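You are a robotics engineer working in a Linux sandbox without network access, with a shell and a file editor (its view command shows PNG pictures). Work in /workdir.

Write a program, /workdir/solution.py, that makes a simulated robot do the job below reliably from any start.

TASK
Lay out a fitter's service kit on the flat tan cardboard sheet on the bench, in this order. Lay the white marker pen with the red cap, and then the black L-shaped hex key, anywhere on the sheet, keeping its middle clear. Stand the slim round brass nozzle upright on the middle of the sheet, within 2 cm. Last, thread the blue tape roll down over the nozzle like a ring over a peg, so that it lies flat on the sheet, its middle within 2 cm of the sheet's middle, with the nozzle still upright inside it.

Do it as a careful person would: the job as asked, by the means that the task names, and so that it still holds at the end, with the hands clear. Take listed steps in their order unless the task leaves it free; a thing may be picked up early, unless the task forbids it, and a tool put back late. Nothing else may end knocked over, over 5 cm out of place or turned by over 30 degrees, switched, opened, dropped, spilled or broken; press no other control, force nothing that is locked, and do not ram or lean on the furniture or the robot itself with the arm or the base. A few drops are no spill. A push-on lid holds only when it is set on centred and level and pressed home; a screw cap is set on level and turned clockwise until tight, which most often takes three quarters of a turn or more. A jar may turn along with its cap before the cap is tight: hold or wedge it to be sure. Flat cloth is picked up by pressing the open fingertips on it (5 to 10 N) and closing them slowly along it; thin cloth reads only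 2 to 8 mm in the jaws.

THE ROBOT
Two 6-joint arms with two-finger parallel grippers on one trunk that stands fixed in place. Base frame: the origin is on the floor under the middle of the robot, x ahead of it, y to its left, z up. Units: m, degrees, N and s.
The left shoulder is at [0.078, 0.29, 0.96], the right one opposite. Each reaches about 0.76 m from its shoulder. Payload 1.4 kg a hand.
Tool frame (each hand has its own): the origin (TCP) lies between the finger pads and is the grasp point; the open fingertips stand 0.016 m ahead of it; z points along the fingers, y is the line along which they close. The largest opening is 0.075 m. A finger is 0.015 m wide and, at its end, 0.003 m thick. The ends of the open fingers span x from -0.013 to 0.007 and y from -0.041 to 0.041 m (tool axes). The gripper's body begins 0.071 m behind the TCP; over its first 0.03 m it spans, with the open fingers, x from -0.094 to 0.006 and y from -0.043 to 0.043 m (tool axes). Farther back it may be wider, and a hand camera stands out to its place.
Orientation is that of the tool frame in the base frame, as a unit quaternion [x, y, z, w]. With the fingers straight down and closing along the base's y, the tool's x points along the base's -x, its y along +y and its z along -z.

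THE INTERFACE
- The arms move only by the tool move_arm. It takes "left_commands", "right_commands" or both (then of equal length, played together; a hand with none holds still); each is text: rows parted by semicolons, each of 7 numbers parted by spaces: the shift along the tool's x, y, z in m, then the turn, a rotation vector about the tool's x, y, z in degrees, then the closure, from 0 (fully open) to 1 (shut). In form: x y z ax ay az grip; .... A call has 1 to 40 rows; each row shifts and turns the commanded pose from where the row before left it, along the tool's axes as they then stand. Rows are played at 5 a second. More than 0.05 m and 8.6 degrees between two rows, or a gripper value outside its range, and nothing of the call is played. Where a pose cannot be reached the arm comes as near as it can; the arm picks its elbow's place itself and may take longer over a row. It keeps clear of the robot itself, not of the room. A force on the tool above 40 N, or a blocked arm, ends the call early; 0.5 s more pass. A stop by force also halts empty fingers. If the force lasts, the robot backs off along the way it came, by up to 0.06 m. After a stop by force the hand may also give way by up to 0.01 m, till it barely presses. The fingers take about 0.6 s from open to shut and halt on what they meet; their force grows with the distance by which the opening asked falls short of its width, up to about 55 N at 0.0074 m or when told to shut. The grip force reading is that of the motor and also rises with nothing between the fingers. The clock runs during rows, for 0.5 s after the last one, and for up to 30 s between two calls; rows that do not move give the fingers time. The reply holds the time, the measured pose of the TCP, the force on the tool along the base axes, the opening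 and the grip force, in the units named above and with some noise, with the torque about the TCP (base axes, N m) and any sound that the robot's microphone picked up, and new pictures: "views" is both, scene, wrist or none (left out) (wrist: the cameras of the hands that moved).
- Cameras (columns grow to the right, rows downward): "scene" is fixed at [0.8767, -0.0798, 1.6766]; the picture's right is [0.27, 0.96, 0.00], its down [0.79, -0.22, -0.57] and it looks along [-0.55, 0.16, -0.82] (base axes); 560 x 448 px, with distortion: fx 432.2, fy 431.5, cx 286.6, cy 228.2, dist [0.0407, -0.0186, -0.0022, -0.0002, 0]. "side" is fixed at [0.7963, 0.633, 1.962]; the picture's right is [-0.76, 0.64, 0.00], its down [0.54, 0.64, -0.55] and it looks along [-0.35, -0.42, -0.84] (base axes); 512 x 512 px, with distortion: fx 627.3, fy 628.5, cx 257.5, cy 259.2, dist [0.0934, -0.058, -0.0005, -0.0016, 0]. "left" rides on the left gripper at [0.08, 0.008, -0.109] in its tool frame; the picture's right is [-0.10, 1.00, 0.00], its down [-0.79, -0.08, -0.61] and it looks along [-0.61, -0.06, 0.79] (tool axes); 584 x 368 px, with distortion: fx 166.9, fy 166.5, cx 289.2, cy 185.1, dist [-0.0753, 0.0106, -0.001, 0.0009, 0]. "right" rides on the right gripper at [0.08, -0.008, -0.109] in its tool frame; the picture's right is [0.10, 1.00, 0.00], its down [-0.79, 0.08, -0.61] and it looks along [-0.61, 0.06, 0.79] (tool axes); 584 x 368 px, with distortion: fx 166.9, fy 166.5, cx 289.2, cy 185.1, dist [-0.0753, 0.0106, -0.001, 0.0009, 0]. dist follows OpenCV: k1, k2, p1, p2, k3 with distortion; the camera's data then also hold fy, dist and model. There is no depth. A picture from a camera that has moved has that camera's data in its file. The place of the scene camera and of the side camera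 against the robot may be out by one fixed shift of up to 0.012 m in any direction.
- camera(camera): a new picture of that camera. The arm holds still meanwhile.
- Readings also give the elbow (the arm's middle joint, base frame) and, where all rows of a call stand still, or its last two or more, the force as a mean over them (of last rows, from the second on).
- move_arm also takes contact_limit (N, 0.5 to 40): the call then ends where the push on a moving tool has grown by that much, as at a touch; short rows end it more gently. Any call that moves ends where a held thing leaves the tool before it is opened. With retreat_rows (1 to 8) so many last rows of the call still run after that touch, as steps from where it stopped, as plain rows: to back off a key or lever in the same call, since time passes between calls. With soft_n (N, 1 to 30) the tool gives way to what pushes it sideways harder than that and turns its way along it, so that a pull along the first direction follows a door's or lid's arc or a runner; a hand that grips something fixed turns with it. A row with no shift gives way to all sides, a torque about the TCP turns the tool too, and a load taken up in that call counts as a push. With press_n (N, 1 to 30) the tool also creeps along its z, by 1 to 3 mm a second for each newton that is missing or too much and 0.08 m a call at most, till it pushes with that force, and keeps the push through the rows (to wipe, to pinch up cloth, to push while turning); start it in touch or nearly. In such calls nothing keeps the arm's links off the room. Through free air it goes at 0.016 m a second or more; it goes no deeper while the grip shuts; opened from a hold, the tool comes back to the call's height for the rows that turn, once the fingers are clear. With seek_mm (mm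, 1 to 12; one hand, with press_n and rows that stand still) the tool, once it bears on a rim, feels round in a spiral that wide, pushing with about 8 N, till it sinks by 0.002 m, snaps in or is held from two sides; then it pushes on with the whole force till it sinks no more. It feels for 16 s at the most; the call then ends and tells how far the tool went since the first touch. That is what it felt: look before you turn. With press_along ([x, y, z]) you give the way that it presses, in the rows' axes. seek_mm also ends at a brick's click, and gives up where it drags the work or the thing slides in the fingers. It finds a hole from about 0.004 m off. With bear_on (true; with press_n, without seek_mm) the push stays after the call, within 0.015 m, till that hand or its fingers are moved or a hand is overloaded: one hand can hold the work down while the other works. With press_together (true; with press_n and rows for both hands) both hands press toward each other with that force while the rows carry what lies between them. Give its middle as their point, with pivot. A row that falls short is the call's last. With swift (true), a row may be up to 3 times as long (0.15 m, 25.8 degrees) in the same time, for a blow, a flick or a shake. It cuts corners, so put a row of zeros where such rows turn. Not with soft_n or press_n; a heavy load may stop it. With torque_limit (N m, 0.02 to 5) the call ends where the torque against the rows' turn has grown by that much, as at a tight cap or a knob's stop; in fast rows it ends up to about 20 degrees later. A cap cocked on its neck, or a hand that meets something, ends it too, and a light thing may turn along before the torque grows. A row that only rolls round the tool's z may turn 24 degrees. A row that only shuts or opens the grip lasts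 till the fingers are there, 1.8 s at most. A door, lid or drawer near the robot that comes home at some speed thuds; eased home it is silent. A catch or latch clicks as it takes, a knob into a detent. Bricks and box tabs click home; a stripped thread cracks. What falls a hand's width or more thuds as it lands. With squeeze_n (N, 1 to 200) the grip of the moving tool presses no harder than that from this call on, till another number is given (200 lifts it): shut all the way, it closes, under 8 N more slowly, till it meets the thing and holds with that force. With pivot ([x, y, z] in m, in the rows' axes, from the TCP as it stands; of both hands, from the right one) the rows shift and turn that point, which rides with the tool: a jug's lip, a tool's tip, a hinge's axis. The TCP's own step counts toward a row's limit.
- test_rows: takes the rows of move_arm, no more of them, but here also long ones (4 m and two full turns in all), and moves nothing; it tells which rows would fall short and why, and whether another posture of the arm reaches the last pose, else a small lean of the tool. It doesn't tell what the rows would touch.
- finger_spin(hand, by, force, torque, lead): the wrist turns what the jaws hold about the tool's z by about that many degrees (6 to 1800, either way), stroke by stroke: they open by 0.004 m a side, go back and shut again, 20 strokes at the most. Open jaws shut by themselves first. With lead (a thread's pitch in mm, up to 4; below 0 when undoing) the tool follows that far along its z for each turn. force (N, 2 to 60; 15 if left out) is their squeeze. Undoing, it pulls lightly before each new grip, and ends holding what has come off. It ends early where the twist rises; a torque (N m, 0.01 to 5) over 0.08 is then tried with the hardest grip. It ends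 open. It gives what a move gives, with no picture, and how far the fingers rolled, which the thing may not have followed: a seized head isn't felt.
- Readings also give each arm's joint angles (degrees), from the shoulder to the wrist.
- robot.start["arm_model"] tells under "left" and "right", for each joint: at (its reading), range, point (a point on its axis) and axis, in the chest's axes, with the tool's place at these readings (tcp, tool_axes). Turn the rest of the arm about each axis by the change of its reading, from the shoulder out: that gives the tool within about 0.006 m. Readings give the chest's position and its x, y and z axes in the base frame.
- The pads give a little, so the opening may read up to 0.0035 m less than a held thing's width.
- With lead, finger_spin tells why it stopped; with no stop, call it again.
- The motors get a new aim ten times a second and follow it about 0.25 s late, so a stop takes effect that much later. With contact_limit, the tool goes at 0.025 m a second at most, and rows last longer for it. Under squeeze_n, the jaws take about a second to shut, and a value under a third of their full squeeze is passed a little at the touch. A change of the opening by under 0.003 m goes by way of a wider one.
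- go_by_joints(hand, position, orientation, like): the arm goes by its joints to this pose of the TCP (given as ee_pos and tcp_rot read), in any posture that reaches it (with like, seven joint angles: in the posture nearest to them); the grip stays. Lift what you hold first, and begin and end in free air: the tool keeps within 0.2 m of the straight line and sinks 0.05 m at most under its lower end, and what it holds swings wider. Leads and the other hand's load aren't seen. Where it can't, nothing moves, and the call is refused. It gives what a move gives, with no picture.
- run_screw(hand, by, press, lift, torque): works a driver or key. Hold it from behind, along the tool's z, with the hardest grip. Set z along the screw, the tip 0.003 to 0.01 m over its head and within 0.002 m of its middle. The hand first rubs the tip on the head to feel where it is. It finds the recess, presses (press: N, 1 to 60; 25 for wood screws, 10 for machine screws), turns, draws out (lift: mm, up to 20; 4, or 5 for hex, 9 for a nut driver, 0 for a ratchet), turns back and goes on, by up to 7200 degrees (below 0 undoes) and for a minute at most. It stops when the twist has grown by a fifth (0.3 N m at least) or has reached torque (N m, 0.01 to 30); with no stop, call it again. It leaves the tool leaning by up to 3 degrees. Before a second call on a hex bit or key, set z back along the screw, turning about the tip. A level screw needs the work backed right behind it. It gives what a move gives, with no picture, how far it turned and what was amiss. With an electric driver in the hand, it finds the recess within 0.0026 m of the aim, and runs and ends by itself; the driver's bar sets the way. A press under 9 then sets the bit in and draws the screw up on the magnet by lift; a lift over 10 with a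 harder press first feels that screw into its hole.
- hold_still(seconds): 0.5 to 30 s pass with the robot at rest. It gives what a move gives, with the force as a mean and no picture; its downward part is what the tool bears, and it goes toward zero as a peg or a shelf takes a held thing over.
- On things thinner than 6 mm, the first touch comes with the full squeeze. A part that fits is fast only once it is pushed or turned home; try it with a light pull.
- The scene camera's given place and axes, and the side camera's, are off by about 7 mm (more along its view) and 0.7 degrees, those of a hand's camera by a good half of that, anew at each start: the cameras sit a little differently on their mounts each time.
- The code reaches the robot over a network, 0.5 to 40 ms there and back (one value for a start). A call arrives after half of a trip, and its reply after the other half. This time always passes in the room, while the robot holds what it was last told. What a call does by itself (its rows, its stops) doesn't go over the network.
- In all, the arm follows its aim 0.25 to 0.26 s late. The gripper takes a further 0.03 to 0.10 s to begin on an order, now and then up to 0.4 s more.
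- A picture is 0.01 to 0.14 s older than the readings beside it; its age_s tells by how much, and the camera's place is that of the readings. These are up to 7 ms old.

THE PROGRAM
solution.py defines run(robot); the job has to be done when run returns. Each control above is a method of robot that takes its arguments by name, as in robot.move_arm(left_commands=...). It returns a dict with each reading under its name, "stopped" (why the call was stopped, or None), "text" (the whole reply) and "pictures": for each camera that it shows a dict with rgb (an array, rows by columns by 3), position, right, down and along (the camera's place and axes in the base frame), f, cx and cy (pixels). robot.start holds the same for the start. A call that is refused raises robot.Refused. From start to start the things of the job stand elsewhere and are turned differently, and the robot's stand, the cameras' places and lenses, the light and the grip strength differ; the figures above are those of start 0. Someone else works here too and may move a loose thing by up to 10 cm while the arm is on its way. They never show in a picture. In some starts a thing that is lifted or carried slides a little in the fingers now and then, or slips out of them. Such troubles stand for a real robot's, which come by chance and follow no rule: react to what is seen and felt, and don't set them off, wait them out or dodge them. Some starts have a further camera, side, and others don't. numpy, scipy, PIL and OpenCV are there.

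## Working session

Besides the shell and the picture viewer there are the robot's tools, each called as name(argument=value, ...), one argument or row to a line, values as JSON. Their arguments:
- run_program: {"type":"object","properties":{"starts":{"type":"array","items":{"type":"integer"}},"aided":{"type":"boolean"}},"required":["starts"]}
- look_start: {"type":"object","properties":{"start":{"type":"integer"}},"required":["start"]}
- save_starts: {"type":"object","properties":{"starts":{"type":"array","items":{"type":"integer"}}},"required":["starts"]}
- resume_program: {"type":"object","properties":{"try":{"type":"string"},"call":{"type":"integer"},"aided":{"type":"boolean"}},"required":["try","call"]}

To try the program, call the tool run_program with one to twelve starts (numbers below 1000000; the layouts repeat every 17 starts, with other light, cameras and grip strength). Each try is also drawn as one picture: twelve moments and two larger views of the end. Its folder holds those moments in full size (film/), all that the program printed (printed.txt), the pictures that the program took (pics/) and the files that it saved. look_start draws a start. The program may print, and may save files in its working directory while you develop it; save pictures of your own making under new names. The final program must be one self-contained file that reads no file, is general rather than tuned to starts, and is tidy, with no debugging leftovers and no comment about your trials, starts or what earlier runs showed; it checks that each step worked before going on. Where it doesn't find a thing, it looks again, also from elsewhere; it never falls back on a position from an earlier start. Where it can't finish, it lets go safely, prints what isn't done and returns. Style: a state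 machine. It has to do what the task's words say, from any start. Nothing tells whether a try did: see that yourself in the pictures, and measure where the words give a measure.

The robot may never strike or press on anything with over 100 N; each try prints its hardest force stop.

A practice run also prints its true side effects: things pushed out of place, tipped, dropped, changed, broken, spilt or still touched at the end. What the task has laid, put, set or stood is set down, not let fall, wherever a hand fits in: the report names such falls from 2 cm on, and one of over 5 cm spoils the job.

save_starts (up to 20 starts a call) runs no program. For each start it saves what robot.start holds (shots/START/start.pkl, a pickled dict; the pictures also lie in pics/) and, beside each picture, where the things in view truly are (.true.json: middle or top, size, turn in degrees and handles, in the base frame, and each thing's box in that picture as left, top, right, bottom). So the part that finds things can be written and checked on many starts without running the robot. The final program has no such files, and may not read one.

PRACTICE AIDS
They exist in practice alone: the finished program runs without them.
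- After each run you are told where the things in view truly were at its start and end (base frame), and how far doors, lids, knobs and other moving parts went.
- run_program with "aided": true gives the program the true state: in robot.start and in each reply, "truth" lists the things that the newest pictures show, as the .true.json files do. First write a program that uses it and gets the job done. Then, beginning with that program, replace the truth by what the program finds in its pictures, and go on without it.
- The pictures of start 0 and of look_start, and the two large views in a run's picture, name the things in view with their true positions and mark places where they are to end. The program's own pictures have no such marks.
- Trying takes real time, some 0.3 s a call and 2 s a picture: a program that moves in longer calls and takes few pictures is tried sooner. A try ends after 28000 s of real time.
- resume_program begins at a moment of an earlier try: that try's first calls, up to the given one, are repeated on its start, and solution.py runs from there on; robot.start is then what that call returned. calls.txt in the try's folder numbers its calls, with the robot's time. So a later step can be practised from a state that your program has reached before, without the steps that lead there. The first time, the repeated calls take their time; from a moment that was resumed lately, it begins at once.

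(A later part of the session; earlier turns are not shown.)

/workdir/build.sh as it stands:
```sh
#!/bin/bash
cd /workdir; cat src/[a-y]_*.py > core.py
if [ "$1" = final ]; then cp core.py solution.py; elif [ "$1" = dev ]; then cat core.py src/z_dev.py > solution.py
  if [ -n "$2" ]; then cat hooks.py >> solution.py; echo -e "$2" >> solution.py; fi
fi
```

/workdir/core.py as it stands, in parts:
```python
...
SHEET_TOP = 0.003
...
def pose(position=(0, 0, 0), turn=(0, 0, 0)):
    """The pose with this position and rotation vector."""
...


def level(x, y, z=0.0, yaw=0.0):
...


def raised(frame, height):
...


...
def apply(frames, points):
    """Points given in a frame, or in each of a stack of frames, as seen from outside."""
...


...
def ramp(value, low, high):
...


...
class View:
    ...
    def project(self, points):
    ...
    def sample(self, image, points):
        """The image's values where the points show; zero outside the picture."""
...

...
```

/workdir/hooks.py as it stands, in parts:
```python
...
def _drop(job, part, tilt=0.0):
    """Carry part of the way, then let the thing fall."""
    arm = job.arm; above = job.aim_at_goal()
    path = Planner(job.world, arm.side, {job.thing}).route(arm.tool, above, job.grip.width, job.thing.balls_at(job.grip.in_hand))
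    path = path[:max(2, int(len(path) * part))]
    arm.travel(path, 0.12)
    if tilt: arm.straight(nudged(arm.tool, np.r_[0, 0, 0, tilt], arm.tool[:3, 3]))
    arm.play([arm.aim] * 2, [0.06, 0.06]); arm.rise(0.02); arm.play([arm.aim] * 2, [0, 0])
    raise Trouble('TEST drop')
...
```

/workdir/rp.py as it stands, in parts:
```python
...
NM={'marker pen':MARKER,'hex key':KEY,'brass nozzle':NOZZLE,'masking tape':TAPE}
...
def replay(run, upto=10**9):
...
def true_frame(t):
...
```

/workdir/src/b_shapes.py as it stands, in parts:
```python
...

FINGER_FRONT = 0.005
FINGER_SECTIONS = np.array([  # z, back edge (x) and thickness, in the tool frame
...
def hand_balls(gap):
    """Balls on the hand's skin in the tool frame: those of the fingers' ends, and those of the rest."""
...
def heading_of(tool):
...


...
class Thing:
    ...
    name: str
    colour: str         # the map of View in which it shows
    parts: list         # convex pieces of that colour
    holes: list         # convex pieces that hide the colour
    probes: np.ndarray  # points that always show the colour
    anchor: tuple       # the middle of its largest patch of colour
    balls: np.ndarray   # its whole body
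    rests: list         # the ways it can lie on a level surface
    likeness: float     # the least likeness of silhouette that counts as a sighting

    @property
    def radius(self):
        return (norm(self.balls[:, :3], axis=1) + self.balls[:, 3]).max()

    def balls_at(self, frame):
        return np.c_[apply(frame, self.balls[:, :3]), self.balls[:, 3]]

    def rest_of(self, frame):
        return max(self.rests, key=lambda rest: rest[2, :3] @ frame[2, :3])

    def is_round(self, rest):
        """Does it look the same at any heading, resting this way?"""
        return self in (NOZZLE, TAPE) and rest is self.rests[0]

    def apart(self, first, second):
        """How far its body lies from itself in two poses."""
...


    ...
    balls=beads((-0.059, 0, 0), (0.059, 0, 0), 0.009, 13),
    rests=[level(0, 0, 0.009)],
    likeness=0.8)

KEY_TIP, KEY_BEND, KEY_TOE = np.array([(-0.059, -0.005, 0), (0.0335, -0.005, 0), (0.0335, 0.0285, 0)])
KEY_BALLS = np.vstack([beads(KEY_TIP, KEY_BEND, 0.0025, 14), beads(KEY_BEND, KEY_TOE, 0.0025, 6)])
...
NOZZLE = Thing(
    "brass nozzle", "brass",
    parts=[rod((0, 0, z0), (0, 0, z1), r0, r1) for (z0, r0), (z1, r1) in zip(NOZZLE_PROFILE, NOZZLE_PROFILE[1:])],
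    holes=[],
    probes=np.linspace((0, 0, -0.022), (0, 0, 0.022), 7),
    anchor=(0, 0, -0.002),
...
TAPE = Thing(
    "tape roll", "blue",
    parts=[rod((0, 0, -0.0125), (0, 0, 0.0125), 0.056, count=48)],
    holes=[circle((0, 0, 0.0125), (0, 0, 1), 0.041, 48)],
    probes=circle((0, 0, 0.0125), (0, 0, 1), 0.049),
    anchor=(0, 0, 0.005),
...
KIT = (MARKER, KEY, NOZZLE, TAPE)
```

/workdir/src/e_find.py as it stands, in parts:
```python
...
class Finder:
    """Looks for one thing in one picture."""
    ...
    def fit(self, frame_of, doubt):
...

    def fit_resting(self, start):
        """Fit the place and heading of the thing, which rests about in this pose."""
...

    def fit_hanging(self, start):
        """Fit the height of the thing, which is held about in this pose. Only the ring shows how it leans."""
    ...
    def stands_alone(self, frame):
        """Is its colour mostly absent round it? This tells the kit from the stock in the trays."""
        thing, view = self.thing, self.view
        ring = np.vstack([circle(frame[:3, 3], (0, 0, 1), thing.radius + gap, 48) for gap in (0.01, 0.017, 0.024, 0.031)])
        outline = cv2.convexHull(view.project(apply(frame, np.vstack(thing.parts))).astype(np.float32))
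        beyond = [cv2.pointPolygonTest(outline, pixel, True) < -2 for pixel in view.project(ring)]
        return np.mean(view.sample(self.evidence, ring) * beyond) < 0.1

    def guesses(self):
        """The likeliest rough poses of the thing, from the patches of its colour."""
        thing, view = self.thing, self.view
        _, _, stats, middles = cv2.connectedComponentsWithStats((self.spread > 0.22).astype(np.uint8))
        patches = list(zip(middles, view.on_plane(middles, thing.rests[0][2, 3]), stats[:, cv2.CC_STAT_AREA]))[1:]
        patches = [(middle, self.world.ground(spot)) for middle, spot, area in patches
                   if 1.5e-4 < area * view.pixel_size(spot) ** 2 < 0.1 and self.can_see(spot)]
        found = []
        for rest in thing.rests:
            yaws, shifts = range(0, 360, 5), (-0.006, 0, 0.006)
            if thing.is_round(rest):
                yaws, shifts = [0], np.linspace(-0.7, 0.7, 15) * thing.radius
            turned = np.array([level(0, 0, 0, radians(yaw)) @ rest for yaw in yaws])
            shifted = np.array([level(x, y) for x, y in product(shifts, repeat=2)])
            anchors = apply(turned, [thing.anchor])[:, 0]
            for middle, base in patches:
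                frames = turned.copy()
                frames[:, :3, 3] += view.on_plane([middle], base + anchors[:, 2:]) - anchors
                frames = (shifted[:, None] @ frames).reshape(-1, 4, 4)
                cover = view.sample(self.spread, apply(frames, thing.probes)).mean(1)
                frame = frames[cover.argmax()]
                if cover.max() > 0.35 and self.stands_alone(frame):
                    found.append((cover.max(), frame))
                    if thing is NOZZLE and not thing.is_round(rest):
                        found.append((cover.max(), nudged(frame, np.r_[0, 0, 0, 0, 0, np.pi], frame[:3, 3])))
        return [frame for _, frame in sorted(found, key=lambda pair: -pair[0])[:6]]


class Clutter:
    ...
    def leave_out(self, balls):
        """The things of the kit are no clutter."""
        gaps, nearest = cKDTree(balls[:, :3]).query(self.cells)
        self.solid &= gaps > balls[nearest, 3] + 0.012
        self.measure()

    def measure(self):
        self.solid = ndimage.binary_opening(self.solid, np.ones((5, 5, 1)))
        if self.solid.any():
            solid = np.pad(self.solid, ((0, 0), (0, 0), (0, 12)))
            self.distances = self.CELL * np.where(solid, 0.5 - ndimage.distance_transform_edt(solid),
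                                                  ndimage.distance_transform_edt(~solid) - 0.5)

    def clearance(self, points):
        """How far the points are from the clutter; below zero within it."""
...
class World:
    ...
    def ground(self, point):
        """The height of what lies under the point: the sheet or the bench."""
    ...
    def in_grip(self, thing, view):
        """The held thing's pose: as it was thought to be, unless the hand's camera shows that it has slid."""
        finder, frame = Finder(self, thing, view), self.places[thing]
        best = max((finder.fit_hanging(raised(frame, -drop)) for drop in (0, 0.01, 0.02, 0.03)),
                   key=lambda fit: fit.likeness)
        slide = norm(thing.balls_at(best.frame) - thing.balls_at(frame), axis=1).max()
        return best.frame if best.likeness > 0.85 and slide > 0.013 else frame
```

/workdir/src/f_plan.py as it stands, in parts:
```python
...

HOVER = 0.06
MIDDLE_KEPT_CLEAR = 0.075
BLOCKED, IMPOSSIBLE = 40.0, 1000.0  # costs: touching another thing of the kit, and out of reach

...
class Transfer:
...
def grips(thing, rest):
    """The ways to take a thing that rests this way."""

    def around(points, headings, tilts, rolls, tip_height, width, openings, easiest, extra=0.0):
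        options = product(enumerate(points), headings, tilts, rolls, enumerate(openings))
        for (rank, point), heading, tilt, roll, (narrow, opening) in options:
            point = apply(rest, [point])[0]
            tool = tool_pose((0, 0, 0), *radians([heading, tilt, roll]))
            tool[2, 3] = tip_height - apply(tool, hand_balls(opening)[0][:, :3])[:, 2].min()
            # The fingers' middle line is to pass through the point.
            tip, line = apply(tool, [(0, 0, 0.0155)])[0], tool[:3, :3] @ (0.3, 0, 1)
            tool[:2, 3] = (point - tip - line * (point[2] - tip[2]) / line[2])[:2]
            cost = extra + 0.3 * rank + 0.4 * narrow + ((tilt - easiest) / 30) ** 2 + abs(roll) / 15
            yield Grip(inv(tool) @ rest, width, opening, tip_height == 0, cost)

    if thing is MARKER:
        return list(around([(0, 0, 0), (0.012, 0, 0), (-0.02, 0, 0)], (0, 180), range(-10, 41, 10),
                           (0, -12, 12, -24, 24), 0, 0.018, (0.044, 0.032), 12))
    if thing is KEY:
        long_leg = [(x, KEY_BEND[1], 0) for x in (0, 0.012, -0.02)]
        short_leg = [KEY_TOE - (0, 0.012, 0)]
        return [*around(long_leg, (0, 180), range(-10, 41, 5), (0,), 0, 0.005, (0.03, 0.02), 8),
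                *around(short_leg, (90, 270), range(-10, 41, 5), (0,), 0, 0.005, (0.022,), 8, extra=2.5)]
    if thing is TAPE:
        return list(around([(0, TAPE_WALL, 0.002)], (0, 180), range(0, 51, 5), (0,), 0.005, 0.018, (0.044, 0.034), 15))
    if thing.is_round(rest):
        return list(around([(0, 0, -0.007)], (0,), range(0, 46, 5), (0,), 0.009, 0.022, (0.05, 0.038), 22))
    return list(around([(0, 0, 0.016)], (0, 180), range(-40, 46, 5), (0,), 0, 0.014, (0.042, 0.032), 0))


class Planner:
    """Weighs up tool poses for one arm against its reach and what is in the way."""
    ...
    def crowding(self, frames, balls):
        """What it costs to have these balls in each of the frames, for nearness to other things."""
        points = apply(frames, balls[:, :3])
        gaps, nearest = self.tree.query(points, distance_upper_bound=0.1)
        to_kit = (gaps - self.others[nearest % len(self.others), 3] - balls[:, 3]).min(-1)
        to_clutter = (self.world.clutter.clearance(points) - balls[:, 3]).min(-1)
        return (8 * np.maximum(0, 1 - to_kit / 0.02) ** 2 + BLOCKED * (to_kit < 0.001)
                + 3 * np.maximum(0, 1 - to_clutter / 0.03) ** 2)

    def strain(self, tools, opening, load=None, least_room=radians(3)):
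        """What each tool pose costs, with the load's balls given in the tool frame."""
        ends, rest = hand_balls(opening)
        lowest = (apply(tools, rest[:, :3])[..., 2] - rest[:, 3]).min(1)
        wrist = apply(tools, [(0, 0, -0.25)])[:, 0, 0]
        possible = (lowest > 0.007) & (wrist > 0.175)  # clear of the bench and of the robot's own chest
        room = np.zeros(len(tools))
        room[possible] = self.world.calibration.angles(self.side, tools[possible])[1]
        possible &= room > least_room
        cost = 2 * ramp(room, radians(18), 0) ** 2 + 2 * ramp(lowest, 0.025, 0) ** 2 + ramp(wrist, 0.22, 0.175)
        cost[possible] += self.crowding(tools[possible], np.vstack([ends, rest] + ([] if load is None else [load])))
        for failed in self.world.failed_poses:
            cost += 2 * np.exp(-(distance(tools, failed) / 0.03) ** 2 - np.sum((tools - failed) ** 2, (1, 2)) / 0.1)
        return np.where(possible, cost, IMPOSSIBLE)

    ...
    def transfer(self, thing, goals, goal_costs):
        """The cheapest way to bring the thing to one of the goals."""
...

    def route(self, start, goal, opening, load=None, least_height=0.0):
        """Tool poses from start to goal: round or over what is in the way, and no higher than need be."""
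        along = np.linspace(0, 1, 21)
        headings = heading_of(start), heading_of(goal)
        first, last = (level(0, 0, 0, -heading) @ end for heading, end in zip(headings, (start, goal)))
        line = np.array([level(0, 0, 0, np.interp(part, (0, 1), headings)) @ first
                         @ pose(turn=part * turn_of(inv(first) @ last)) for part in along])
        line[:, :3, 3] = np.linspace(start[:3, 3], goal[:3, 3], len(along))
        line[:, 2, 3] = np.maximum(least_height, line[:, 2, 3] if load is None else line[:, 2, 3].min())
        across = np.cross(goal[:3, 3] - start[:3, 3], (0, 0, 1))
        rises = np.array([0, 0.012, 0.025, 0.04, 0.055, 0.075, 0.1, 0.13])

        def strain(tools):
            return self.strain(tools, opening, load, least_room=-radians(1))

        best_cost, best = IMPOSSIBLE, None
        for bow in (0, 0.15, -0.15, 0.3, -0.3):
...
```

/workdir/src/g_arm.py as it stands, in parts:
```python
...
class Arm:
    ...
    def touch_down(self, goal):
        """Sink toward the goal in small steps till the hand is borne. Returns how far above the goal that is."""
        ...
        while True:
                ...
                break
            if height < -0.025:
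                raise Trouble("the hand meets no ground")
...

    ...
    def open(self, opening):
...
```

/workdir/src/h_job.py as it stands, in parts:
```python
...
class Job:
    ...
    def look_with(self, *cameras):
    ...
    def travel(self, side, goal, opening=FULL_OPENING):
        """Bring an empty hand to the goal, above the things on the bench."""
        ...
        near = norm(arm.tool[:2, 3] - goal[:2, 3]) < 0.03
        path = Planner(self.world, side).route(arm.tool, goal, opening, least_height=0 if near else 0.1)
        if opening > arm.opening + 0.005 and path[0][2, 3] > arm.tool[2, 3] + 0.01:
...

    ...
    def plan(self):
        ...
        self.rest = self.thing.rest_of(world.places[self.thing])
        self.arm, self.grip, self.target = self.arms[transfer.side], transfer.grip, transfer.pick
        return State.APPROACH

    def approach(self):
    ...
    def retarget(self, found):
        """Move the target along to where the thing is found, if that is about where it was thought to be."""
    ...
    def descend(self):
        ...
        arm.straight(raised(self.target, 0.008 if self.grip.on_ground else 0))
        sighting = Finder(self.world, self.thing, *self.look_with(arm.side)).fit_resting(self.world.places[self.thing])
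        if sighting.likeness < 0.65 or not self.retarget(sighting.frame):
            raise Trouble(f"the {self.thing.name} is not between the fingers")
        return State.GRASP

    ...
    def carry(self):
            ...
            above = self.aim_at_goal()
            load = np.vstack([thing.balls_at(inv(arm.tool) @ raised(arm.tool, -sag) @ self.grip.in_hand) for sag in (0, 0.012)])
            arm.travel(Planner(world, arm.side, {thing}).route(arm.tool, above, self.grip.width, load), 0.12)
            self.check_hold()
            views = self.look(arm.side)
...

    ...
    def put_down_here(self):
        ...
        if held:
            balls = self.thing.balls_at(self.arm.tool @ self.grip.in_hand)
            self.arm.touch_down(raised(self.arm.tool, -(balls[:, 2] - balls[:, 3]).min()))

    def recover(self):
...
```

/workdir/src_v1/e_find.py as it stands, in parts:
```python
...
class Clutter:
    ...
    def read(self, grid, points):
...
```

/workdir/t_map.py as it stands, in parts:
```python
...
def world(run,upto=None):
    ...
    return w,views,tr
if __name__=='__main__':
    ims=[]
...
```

```bash
cd /workdir && python - <<'E'
def sub(p,*pairs):
    p='/workdir/src/'+p; s=open(p).read()
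    for a,b in zip(pairs[::2],pairs[1::2]):
        assert s.count(a)==1,(p,a,s.count(a)); s=s.replace(a,b)
    open(p,'w').write(s)
import inspect
open('/workdir/ed.py','w').write('''def sub(p,*pairs):
    p='/workdir/src/'+p; s=open(p).read()
    for a,b in zip(pairs[::2],pairs[1::2]):
        assert s.count(a)==1,(p,a,s.count(a)); s=s.replace(a,b)
    open(p,'w').write(s)
''')
sub('b_shapes.py',
'''    likeness: float     # the least likeness of silhouette that counts as a sighting
''','''    likeness: float     # the least likeness of silhouette that counts as a sighting
    perches: tuple = ()  # the ways it can lie on the tape roll, should it fall there
''',
'''    rests=[level(0, 0, 0.009)],
    likeness=0.8)''','''    rests=[level(0, 0, 0.009)],
    likeness=0.8,
    perches=(level(0, 0, 0.034), *(pose((0, 0, 0.009 + 0.066 * abs(lean)), (0, lean, 0))
                                   for lean in (-0.34, -0.23, 0.23, 0.34))))''')
sub('e_find.py',
'''        return np.mean(view.sample(self.evidence, ring) * beyond) < 0.1
''','''        if self.world.clutter.clearance(frame[None, :3, 3]) > 0:
            beyond &= self.world.clutter.clearance(ring) > 0.01
        return np.mean(view.sample(self.evidence, ring) * beyond) < 0.1

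    def is_borne(self, frame):
        """Does it lie on the ground, or else touch the tape roll?"""
        if not self.thing.is_perched(frame):
            return True
        ring = self.world.places.get(TAPE)
        return ring is not None and abs(gaps(self.thing.balls_at(frame), TAPE.balls_at(ring)).min()) < 0.008
''',
'''        beyond = [cv2.pointPolygonTest(outline, pixel, True) < -2 for pixel in view.project(ring)]
''','''        beyond = np.array([cv2.pointPolygonTest(outline, pixel, True) < -2 for pixel in view.project(ring)])
''',
"        for rest in thing.rests:\n","        for rest in (*thing.rests, *thing.perches):\n",
"if cover.max() > 0.35 and self.stands_alone(frame):","if cover.max() > 0.35 and self.is_borne(frame) and self.stands_alone(frame):",
'''        self.solid = ndimage.binary_opening(self.solid, np.ones((5, 5, 1)))
''','''        """Drop what is too thin or stands on nothing, and find the distances to the rest."""
        self.solid = ndimage.binary_opening(self.solid, np.ones((5, 5, 1)))
        self.solid &= ndimage.binary_dilation(self.solid[..., :1], np.ones((3, 3, 1)))
''',
'''        gaps, nearest = cKDTree(balls[:, :3]).query(self.cells)
        self.solid &= gaps > balls[nearest, 3] + 0.012
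''','''        distances, nearest = cKDTree(balls[:, :3]).query(self.cells)
        self.solid &= distances > balls[nearest, 3] + 0.012
''',
'''        best = max((finder.fit_hanging(raised(frame, -drop)) for drop in (0, 0.01, 0.02, 0.03)),
                   key=lambda fit: fit.likeness)
        slide = norm(thing.balls_at(best.frame) - thing.balls_at(frame), axis=1).max()
        return best.frame if best.likeness > 0.85 and slide > 0.013 else frame
''','''        unmoved = finder.fit(lambda shift: pose(shift) @ frame, [0.0007] * 3)
        best = max((finder.fit_hanging(raised(frame, -drop)) for drop in (0, 0.01, 0.02, 0.03)),
                   key=lambda fit: fit.likeness)
        sunk = (thing.balls_at(frame) - thing.balls_at(best.frame))[:, 2].max()
        return best.frame if sunk > 0.013 and best.likeness > max(0.85, unmoved.likeness + 0.05) else frame
''')
sub('b_shapes.py','''    def is_round(self, rest):''','''    def is_perched(self, frame):
        return frame[2, 3] > self.rest_of(frame)[2, 3] + 2 * SHEET_TOP

    def is_round(self, rest):''',
'''FINGER_FRONT = 0.005''','''def gaps(balls, others):
    return norm(balls[:, None, :3] - others[:, :3], axis=-1) - balls[:, 3:] - others[:, 3]


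def lowest(frames, balls):
    """The height of the lowest point of the balls, in a frame or in each of a stack of frames."""
    return (apply(frames, balls[:, :3])[..., 2] - balls[:, 3]).min(-1)


FINGER_FRONT = 0.005''')
sub('f_plan.py',
"tool[2, 3] = tip_height - apply(tool, hand_balls(opening)[0][:, :3])[:, 2].min()","tool[2, 3] = tip_height - lowest(tool, hand_balls(opening)[0])",
"around([(0, 0, 0), (0.012, 0, 0), (-0.02, 0, 0)], (0, 180)","around([(x, 0, 0) for x in (0, 0.012, -0.02, 0.03)], (0, 180)",
'''        gaps, nearest = self.tree.query(points, distance_upper_bound=0.1)
        to_kit = (gaps - self''','''        distances, nearest = self.tree.query(points, distance_upper_bound=0.1)
        to_kit = (distances - self''',
'''        lowest = (apply(tools, rest[:, :3])[..., 2] - rest[:, 3]).min(1)
''','''        height = lowest(tools, rest)
''',
"(lowest > 0.007)","(height > 0.007)","ramp(lowest, 0.025, 0)","ramp(height, 0.025, 0)",
"def route(self, start, goal, opening, load=None, least_height=0.0):","def route(self, start, goal, opening, least_height, load=None):",
'''        line[:, 2, 3] = np.maximum(least_height, line[:, 2, 3] if load is None else line[:, 2, 3].min())
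''','''        if load is None:
            line[:, 2, 3] = np.maximum(line[:, 2, 3], least_height)
        else:
            line[:, 2, 3] += least_height - lowest(line, load)
''',
'''            return self.strain(tools, opening, load, least_room=-radians(1))
''','''            return self.strain(raised(tools, -SAG), opening, load, least_room=-radians(1))
''',
"HOVER = 0.06\n","HOVER = 0.06\nSAG = 0.012  # how far a moving hand and its load may hang below their path\n")
sub('h_job.py',
"route(arm.tool, goal, opening, least_height=0 if near else 0.1)","route(arm.tool, goal, opening, 0 if near else 0.1)",
'''            load = np.vstack([thing.balls_at(inv(arm.tool) @ raised(arm.tool, -sag) @ self.grip.in_hand) for sag in (0, 0.012)])
            arm.travel(Planner(world, arm.side, {thing}).route(arm.tool, above, self.grip.width, load), 0.12)
''','''            planner, load = Planner(world, arm.side, {thing}), thing.balls_at(self.grip.in_hand)
            arm.travel(planner.route(arm.tool, above, self.grip.width, self.CARRY_HEIGHT + SHEET_TOP, load), 0.12)
''',
'''            balls = self.thing.balls_at(self.arm.tool @ self.grip.in_hand)
            self.arm.touch_down(raised(self.arm.tool, -(balls[:, 2] - balls[:, 3]).min()))
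''','''            tool = self.arm.tool
            self.arm.touch_down(raised(tool, -lowest(tool @ self.grip.in_hand, self.thing.balls)))
''',
'''        self.arm, self.grip, self.target = self.arms[transfer.side], transfer.grip, transfer.pick
''','''        self.arm, self.grip, self.target = self.arms[transfer.side], transfer.grip, transfer.pick
        self.grip.on_ground &= not self.thing.is_perched(world.places[self.thing])
''',
'''        sighting = Finder(self.world, self.thing, *self.look_with(arm.side)).fit_resting(self.world.places[self.thing])
        if sighting.likeness < 0.65 or not self.retarget(sighting.frame):
''','''        expected = self.world.places[self.thing]
        sighting = Finder(self.world, self.thing, *self.look_with(arm.side)).fit_resting(expected)
        # From so low down the camera tells well how far aside the thing is, but poorly how far ahead.
        ahead = level(0, 0, 0, heading_of(arm.tool))[:3, 0]
        found = pose(0.7 * ahead * (ahead @ (expected - sighting.frame)[:3, 3])) @ sighting.frame
        if sighting.likeness < 0.65 or not self.retarget(found):
''')
sub('g_arm.py',"if height < -0.025:","if height < -0.05:")
E
sed -i 's/job.grip.width, job.thing.balls_at/job.grip.width, 0.045, job.thing.balls_at/' hooks.py
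./build.sh; export OMP_NUM_THREADS=1 OPENBLAS_NUM_THREADS=1; cat > t_desc.py <<'E'
import glob,os
from rp import *
from multiprocessing import Pool
TH={t.name:t for t in KIT}
def one(d):
    run=os.path.basename(d); out=[]
    for i,st,views,w,truth in replay(run):
        if not st.startswith('descend'): continue
        th=TH[st.split(':')[1]]; t=truth[[k for k in NM if NM[k] is th][0]]
        if th is NOZZLE and t['tilt']>30: continue
        F=true_frame(t); F[2,3]=th.rests[0][2,3]+w.ground(F[:3,3]); w.places={th:F}
        s=Finder(w,th,views[0]).fit_resting(F)
        out.append('%s %.2f/%.0f'%(th.name[0]+('*' if th is TAPE and t['tilt']>3 else ''),s.likeness,th.apart(s.frame,F)*1000))
    return run+' '+' '.join(out)
if __name__=='__main__':
    cv2.setNumThreads(1)
    with Pool(2) as P:
        for r in P.imap(one,[d for p in sys.argv[1:] for d in sorted(glob.glob('runs/'+p))]): print(r)
E
python t_desc.py '01[02]*'; python t_hand.py '009_start10' 010_start23 012_start46 | cut -c1-400; python t_map.py 012_start21 012_start41 010_start23
```

```text
010_start14 m 0.96/4 h 0.98/2 b 0.99/3 t 0.99/3
010_start23 m 0.98/6 h 0.92/1 b 0.99/2 b 0.99/1 t 0.98/2
010_start24 m 0.97/1 h 0.98/5 b 0.95/10 t 0.99/2
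010_start26 m 0.97/5 h 0.98/3 b 0.96/4 t 0.99/2
010_start32 m 0.98/6 h 0.98/2 b 0.97/8 t 1.00/4
010_start33 m 0.95/6 m 0.76/5 m 0.95/6 h 0.97/4 b 0.96/5 t 0.99/5
012_start21 m 1.00/3 m 0.99/2 m 0.99/3 h 0.97/4 h 0.96/3 h 0.98/3 h 0.96/2 b 0.93/1 b 0.93/3 b 0.97/3 t 0.99/3 t* 0.70/29 t* 0.60/8 t* 0.80/9 t* 0.77/22 t* 0.73/23 t* 0.83/5
012_start40 m 0.97/4 t 0.99/3 m 0.75/2 h 0.98/3 h 0.98/3 h 0.98/2 b 0.98/6 t 0.99/2
012_start41 m 0.99/6 m 0.99/6 m 0.98/4 h 0.96/4 h 0.95/2 h 0.97/3 b 0.98/7 b 0.97/4 t 0.99/3 t* 0.75/8 t* 0.80/12 t* 0.81/18 t* 0.87/19 t* 0.77/2
012_start46 m 0.94/7 m 0.95/5 h 0.97/5 h 0.97/3 b 0.98/4 b 0.98/5 t 1.00/1 t 0.99/2
012_start49 m 0.96/4
012_start50 m 0.97/5 m 0.76/3 h 0.98/5 h 0.98/5 b 0.97/8 b 0.99/4 t 0.99/4 t 0.98/7
009_start10 tape 3/1 2/3 #145 grasp:bra true dz-21 t1 got [  0.   0. -22.] t1; #149 carry:bra true dz-23 t0 got [  1.   0. -24.] t1; #153 carry:bra true dz-24 t3 got [  1.   1. -26.] t1; #186 carry:hex true dz-8 t25 got [0. 0. 0.] t0
010_start23 tape 2/1 4/1 #111 grasp:bra true dz-26 t1 got [  1.   0. -30.] t0; #115 carry:bra true dz-28 t1 got [ -0.   0. -29.] t1; #127 carry:bra true dz-28 t0 got [  1.   0. -30.] t0
012_start46 tape 1/1 2/2 
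```

View /workdir/v/a.png

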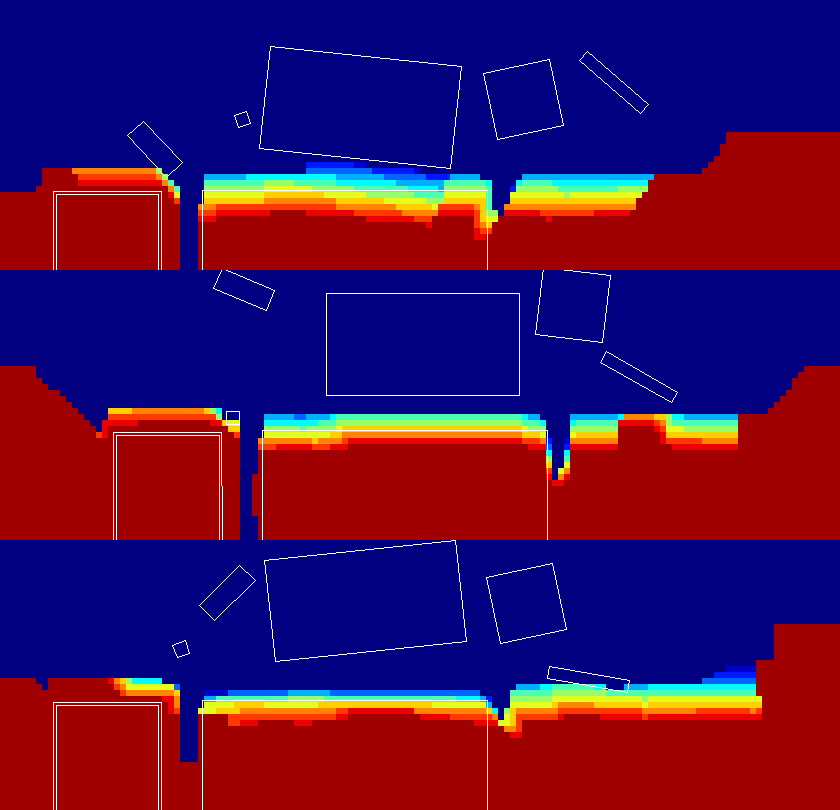

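```bash
cd /workdir && cat build.sh && wc -l src/*.py && cat src/h_job.py
```

```text
#!/bin/bash
cd /workdir; cat src/[a-y]_*.py > core.py
if [ "$1" = final ]; then cp core.py solution.py; elif [ "$1" = dev ]; then cat core.py src/z_dev.py > solution.py
  if [ -n "$2" ]; then cat hooks.py >> solution.py; echo -e "$2" >> solution.py; fi
fi
  134 src/a_geometry.py
  159 src/b_shapes.py
  212 src/c_vision.py
  147 src/d_calib.py
  267 src/e_find.py
  212 src/f_plan.py
  144 src/g_arm.py
  381 src/h_job.py
   71 src/z_dev.py
 1727 total


# ------------------------------------------------------- the state machine

class State(Enum):
    SURVEY = auto()
    CHOOSE = auto()
    SEARCH = auto()
    PLAN = auto()
    APPROACH = auto()
    DESCEND = auto()
    GRASP = auto()
    CARRY = auto()
    SET_DOWN = auto()
    RELEASE = auto()
    RECOVER = auto()
    INSPECT = auto()
    GIVE_UP = auto()
    DONE = auto()


class Job:
    """Each state is a method that does its step, checks it and returns the next state."""

    MOST_PLANS = 20  # for one thing
    MOST_TROUBLES = 25
    CARRY_HEIGHT, THREADING_HEIGHT = 0.042, 0.08

    def __init__(self, robot):
        self.robot = robot
        self.world = World(robot.start)
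        self.world.see(robot.start["pictures"])
        self.arms = {side: Arm(robot, self.world, side) for side in SIDES}
        self.arm = self.arms["left"]  # the one at work
        self.laid = set()             # the things that were set down on the sheet in their turn
        self.plans = dict.fromkeys(KIT, 0)
        self.troubles = 0
        self.holding = False
        self.thing = self.rest = self.grip = self.target = self.destination = None
        self.detour = None            # the goals and their costs, if the thing is not yet bound for the sheet

    def run(self):
        state = State.SURVEY
        while state is not State.DONE:
            try:
                state = getattr(self, state.name.lower())()
            except (Trouble, self.robot.Refused) as trouble:
                print(f"{state.name}: {trouble}")
                if state in (State.APPROACH, State.DESCEND, State.GRASP):
                    self.world.failed_poses.append(self.target)
                self.troubles += 1
                state = State.RECOVER if self.troubles <= self.MOST_TROUBLES else State.GIVE_UP

    # ---- looking and moving about

    def look(self, *sides):
        """Views from these hands and from the fixed cameras."""
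        return self.look_with(*self.world.fixed_cameras, *sides)

    def look_with(self, *cameras):
        pictures = {}
        for camera in cameras:
            pictures.update(self.robot.camera(camera=camera)["pictures"])
        views = self.world.see(pictures)
        if self.holding:
            self.world.places[self.thing] = self.arm.tool @ self.grip.in_hand
        return views

    def travel(self, side, goal, opening=FULL_OPENING):
        """Bring an empty hand to the goal, above the things on the bench."""
        self.arm = arm = self.arms[side]
        near = norm(arm.tool[:2, 3] - goal[:2, 3]) < 0.03
        path = Planner(self.world, side).route(arm.tool, goal, opening, 0 if near else 0.1)
        if opening > arm.opening + 0.005 and path[0][2, 3] > arm.tool[2, 3] + 0.01:
            arm.straight(path[0], speed=0.1)
        arm.travel(path, 0.16, opening)

    def park(self, *sides):
        for side in sorted(sides, key=lambda side: side != self.arm.side):
            goal = tool_pose((0.27, SIDES[side] * 0.43, 0.2), 0, radians(5))
            if distance(self.arms[side].tool, goal) > 0.04:
                self.travel(side, goal)

    def reach(self, side, goal, opening=FULL_OPENING):
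        """Bring this hand to the goal, with the other one out of its way."""
        self.park(*SIDES.keys() - {side})
        self.travel(side, goal, opening)

    def look_at(self, side, spot, height, heading):
        """The hand camera's view of a spot, if the arm can get it."""
        goal = Planner(self.world, side).viewpoint(spot, height, radians(SIDES[side] * heading))
        if goal is None:
            return []
        self.reach(side, goal)
        return self.look_with(side)

    # ---- checks

    def in_place(self, thing):
        frame, sheet = self.world.places.get(thing), self.world.sheet
        if thing not in self.laid or frame is None:
            return False
        if thing in (MARKER, KEY):
            return room_on_sheet(thing, frame, sheet) > -0.008
        return thing.is_round(thing.rest_of(frame)) and norm(frame[:2, 3] - sheet[:2, 3]) < 0.016

    def next_thing(self):
        return next((thing for thing in KIT if not self.in_place(thing)), None)

    def has_hold(self):
        return self.arm.gap > max(0.001, 0.3 * self.grip.width - 0.001)

    def check_hold(self):
        if not self.has_hold():
            raise Trouble(f"the {self.thing.name} is not in the hand")

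    def follow_slide(self, view):
        """Allow for how the thing has slid in the fingers. Returns how far it has sunk."""
        before, now = self.world.places[self.thing], self.world.in_grip(self.thing, view)
        self.world.places[self.thing], self.grip.in_hand = now, inv(self.arm.tool) @ now
        return before[2, 3] - now[2, 3]

    # ---- deciding how and where to

    def best_transfer(self, thing, goals, ignoring=()):
        return min((Planner(self.world, side, {thing, *ignoring}).transfer(thing, *goals) for side in SIDES),
                   key=lambda transfer: transfer.cost)

    def best_step(self, thing, ignoring=()):
        """The best next move of the thing toward its place, and its detour if it cannot go there at once.

        A fallen nozzle may first be stood up beside the sheet, and any thing may first be laid
        so that a hand can take it on from there.
        """
        world = self.world
        planner = Planner(world, ignoring={thing, *ignoring})
        rest = thing.rest_of(world.places[thing])
        goals = goals_on_sheet(planner, thing, rest)
        steps = [(self.best_transfer(thing, goals, ignoring), None)]
        if steps[-1][0].cost >= BLOCKED and thing is NOZZLE and not thing.is_round(rest):
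            goals = goals_aside(planner, thing, thing.rests[0])
            steps.append((self.best_transfer(thing, goals, ignoring), goals))
        if steps[-1][0].cost >= IMPOSSIBLE:
            frames, costs = goals_aside(planner, thing, rest)
            costs += np.min([Planner(world, side, {thing, *ignoring}).onward(grips(thing, rest), frames, *goals)
                             for side in SIDES], axis=0)
            steps.append((self.best_transfer(thing, (frames, costs), ignoring), (frames, costs)))
        return min(steps, key=lambda step: step[0].cost)

    def aside(self, thing, rest):
        return goals_aside(Planner(self.world, ignoring={thing}), thing, rest)

    def aim_at_goal(self):
        """Choose where the held thing is to rest, and return the tool's pose above there."""
        planner = Planner(self.world, self.arm.side, {self.thing})
        frames, costs = self.detour or goals_on_sheet(planner, self.thing, self.rest)
        threading = self.thing is TAPE and not self.detour
        if threading:
            # The ring goes a little toward the hand, which leaves the inner finger more room.
            to_hand = unit((frames @ inv(self.grip.in_hand) - frames)[:, :2, 3])
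            frames[:, :2, 3] += 0.6 * (self.world.places[NOZZLE] - frames)[:, :2, 3] + 0.003 * to_hand
        tools = frames @ inv(self.grip.in_hand)
        costs = costs + planner.access(frames, [self.grip])[0] + 0.5 * abs(heading_of(tools) - heading_of(self.arm.tool))
        costs += 2 * ramp(norm((tools - self.arm.tool)[:, :2, 3], axis=1), 0.005, 0.05)
        if costs.min() >= IMPOSSIBLE:
            raise Trouble(f"the place for the {self.thing.name} is out of reach")
        self.destination, self.target = frames[costs.argmin()], tools[costs.argmin()]
        return raised(self.target, self.THREADING_HEIGHT if threading else self.CARRY_HEIGHT)

    # ---- states

    def survey(self):
        """Find the sheet, calibrate both arms on it, and find the kit and the clutter."""
        world = self.world
        views = []
        for side in ("right", "left"):
            middle = world.sheet[:2, 3] if world.calibration.sheet_found else WORK_AREA.mean(0)
            for out, height, heading in ((0.05, 0.13, 15), (0.16, 0.14, -65), (0.32, 0.15, -5)):
                views += self.look_at(side, middle + (0, SIDES[side] * out), height, heading)
        self.park(*SIDES)
        views += self.look()
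        if not world.calibration.sheet_found:
            raise Trouble("the sheet is not to be seen")
        world.map_out(views)
        return State.CHOOSE

    def choose(self):
        """Take the first thing of the kit that is not in its place."""
        self.thing = self.next_thing()
        if self.thing is None:
            return State.INSPECT
        self.plans[self.thing] += 1
        if self.plans[self.thing] > self.MOST_PLANS:
            return State.GIVE_UP
        return State.PLAN if self.thing in self.world.places else State.SEARCH

    def search(self):
        """Look for a lost thing: with the arms out of the way, then with the hands all along the bench."""
        world = self.world
        self.park(*SIDES)
        if self.thing in world.locate(self.look(*SIDES)):
            return State.CHOOSE
        for heading, side, out in product((-10, 40, -60), SIDES, (0.1, 0.3, 0.5)):
            spot = world.sheet[:2, 3] + (0, SIDES[side] * out)
            if self.thing in world.locate(self.look_at(side, spot, 0.15, heading)):
                return State.CHOOSE
        print(f"The {self.thing.name} is nowhere to be seen.")
        return State.GIVE_UP

    def plan(self):
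        """Choose the arm and the grip; or, if another thing is in the way, move that aside first."""
        world, wanted = self.world, self.thing
        transfer, self.detour = self.best_step(wanted)
        if transfer.cost >= BLOCKED:
            for other in reversed([thing for thing in KIT if thing in world.places and thing is not wanted]):
                if self.best_step(wanted, {other})[0].cost < transfer.cost - BLOCKED:
                    goals = self.aside(other, other.rest_of(world.places[other]))
                    clearing = self.best_transfer(other, goals)
                    if clearing.cost < transfer.cost:
                        self.thing, transfer, self.detour = other, clearing, goals
                        break
        if transfer.cost >= IMPOSSIBLE:
            raise Trouble(f"no arm can move the {wanted.name}")
        self.rest = self.thing.rest_of(world.places[self.thing])
        self.arm, self.grip, self.target = self.arms[transfer.side], transfer.grip, transfer.pick
        self.grip.on_ground &= not self.thing.is_perched(world.places[self.thing])
        return State.APPROACH

    def approach(self):
        """Hover over the thing and see from close by where it is now."""
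        world, thing = self.world, self.thing
        self.reach(self.arm.side, raised(self.target, HOVER), self.grip.opening)
        due = self.next_thing()
        if thing not in world.locate(self.look(self.arm.side)):
            del world.places[thing]
            return State.SEARCH
        return State.DESCEND if self.next_thing() is due and self.retarget(world.places[thing]) else State.CHOOSE

    def retarget(self, found):
        """Move the target along to where the thing is found, if that is about where it was thought to be."""
        planned = self.target @ self.grip.in_hand
        if self.thing.apart(found, planned) > 0.013:
            return False
        if self.thing.is_round(self.rest):
            found = pose(found[:3, 3] - planned[:3, 3]) @ planned
        self.world.places[self.thing], self.target = found, found @ inv(self.grip.in_hand)
        return True

    def descend(self):
        """Lower the open fingers round the thing, and see that it is still there."""
        arm = self.arm
        above = raised(self.target, HOVER - 0.012)
        arm.straight(above)
        arm.settle(above, 0.003)
        arm.straight(raised(self.target, 0.008 if self.grip.on_ground else 0))
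        expected = self.world.places[self.thing]
        sighting = Finder(self.world, self.thing, *self.look_with(arm.side)).fit_resting(expected)
        # From so low down the camera tells well how far aside the thing is, but poorly how far ahead.
        ahead = level(0, 0, 0, heading_of(arm.tool))[:3, 0]
        found = pose(0.7 * ahead * (ahead @ (expected - sighting.frame)[:3, 3])) @ sighting.frame
        if sighting.likeness < 0.65 or not self.retarget(found):
            raise Trouble(f"the {self.thing.name} is not between the fingers")
        return State.GRASP

    def grasp(self):
        """Shut the fingers on the thing and lift it. If it then hangs by the fingertips, put it back."""
        thing, arm, grip = self.thing, self.arm, self.grip
        arm.settle(raised(self.target, 0.008 if grip.on_ground else 0), 0.002)
        if grip.on_ground:
            arm.touch_down(self.target)
        self.laid -= set(KIT[KIT.index(thing):])
        arm.shut(grip.width)
        self.check_hold()
        if arm.gap > grip.width + 0.01:
            raise Trouble(f"the {thing.name} sits askew in the fingers")
        off = inv(arm.tool) @ self.target
        grip.in_hand = pose(off[:3, 3] * (1, 0, 1), turn_of(off) * (0, 1, 0)) @ grip.in_hand
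        self.holding = True
        taken_from = self.world.places[thing]
        arm.rise(self.CARRY_HEIGHT + SHEET_TOP)
        self.check_hold()
        if self.follow_slide(*self.look_with(arm.side)) > 0.015:
            self.detour = taken_from[None], np.zeros(1)
            return State.SET_DOWN
        return State.CARRY

    def carry(self):
        """Bring the thing over its place, and see that all is still ready for it there."""
        world, thing, arm = self.world, self.thing, self.arm
        for _ in range(4):
            above = self.aim_at_goal()
            planner, load = Planner(world, arm.side, {thing}), thing.balls_at(self.grip.in_hand)
            arm.travel(planner.route(arm.tool, above, self.grip.width, self.CARRY_HEIGHT + SHEET_TOP, load), 0.12)
            self.check_hold()
            views = self.look(arm.side)
            self.follow_slide(views[-1])
            world.locate(views, but=thing)
            if not self.detour and self.next_thing() is not thing:
                raise Trouble(f"the {self.next_thing().name} is no longer in its place")
            if distance(self.aim_at_goal(), above) < 0.012:
                return State.SET_DOWN
        raise Trouble(f"the place for the {thing.name} does not hold still")

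    def set_down(self):
        """Lower the thing till it rests."""
        arm = self.arm
        above = self.aim_at_goal()
        arm.straight(above)
        arm.settle(above, 0.003)
        arm.straight(raised(self.target, 0.007))
        too_high = arm.touch_down(self.target)
        self.check_hold()
        if too_high > 0.02 and not self.detour:
            raise Trouble(f"the {self.thing.name} does not come down on the sheet")
        return State.RELEASE

    def release(self):
        """Let go, rise clear and see how the thing lies."""
        world, thing, arm = self.world, self.thing, self.arm
        if thing in (MARKER, KEY):
            arm.ease_up()  # fingertips that open on the sheet would drag it along
        self.holding = False
        world.places[thing] = self.destination
        if not self.detour:
            self.laid.add(thing)
        self.let_go()
        if thing not in world.locate(self.look(arm.side)):
            del world.places[thing]
        return State.CHOOSE

    def let_go(self):
        arm = self.arm
        arm.open(max(arm.opening, arm.gap + (0.02 if self.thing is NOZZLE else 0.013)))
        arm.rise(max(0, HOVER + 0.025 - arm.tool[2, 3]))

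    def put_down_here(self):
        held, self.holding = self.holding and self.has_hold(), False
        if held:
            tool = self.arm.tool
            self.arm.touch_down(raised(tool, -lowest(tool @ self.grip.in_hand, self.thing.balls)))

    def recover(self):
        """After any trouble: put aside what is still held, or else free the hand and look afresh."""
        if self.world.bench is None:
            return State.SURVEY
        if self.holding and self.has_hold() and not self.detour:
            self.detour = self.aside(self.thing, self.thing.rest_of(self.arm.tool @ self.grip.in_hand))
            return State.CARRY
        self.world.places.pop(self.thing, None)
        self.put_down_here()
        self.let_go()
        self.world.locate(self.look(self.arm.side))
        return State.CHOOSE

    def inspect(self):
        """With both hands clear, look over the whole kit once more; from close by, if need be."""
        world = self.world
        self.park(*SIDES)
        unseen = set(KIT).difference(world.locate(self.look(*SIDES)))
        for side, heading in product(SIDES, (-10, -60)):
            if unseen:
                unseen.difference_update(world.locate(self.look_at(side, world.sheet[:2, 3], 0.15, heading)))
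        for thing in unseen:
            del world.places[thing]
        if self.next_thing() is not None:
            return State.CHOOSE
        self.park(*SIDES)
        print("The kit is laid out.")
        return State.DONE

    def give_up(self):
        """Set down what is held, take the hands away and say what is left undone."""
        for step in (self.put_down_here, self.let_go, lambda: self.park(*SIDES)):
            with suppress(Trouble):
                step()
        print("Not done:", ", ".join(thing.name for thing in KIT if not self.in_place(thing)))
        return State.DONE


def run(robot):
    Job(robot).run()
```

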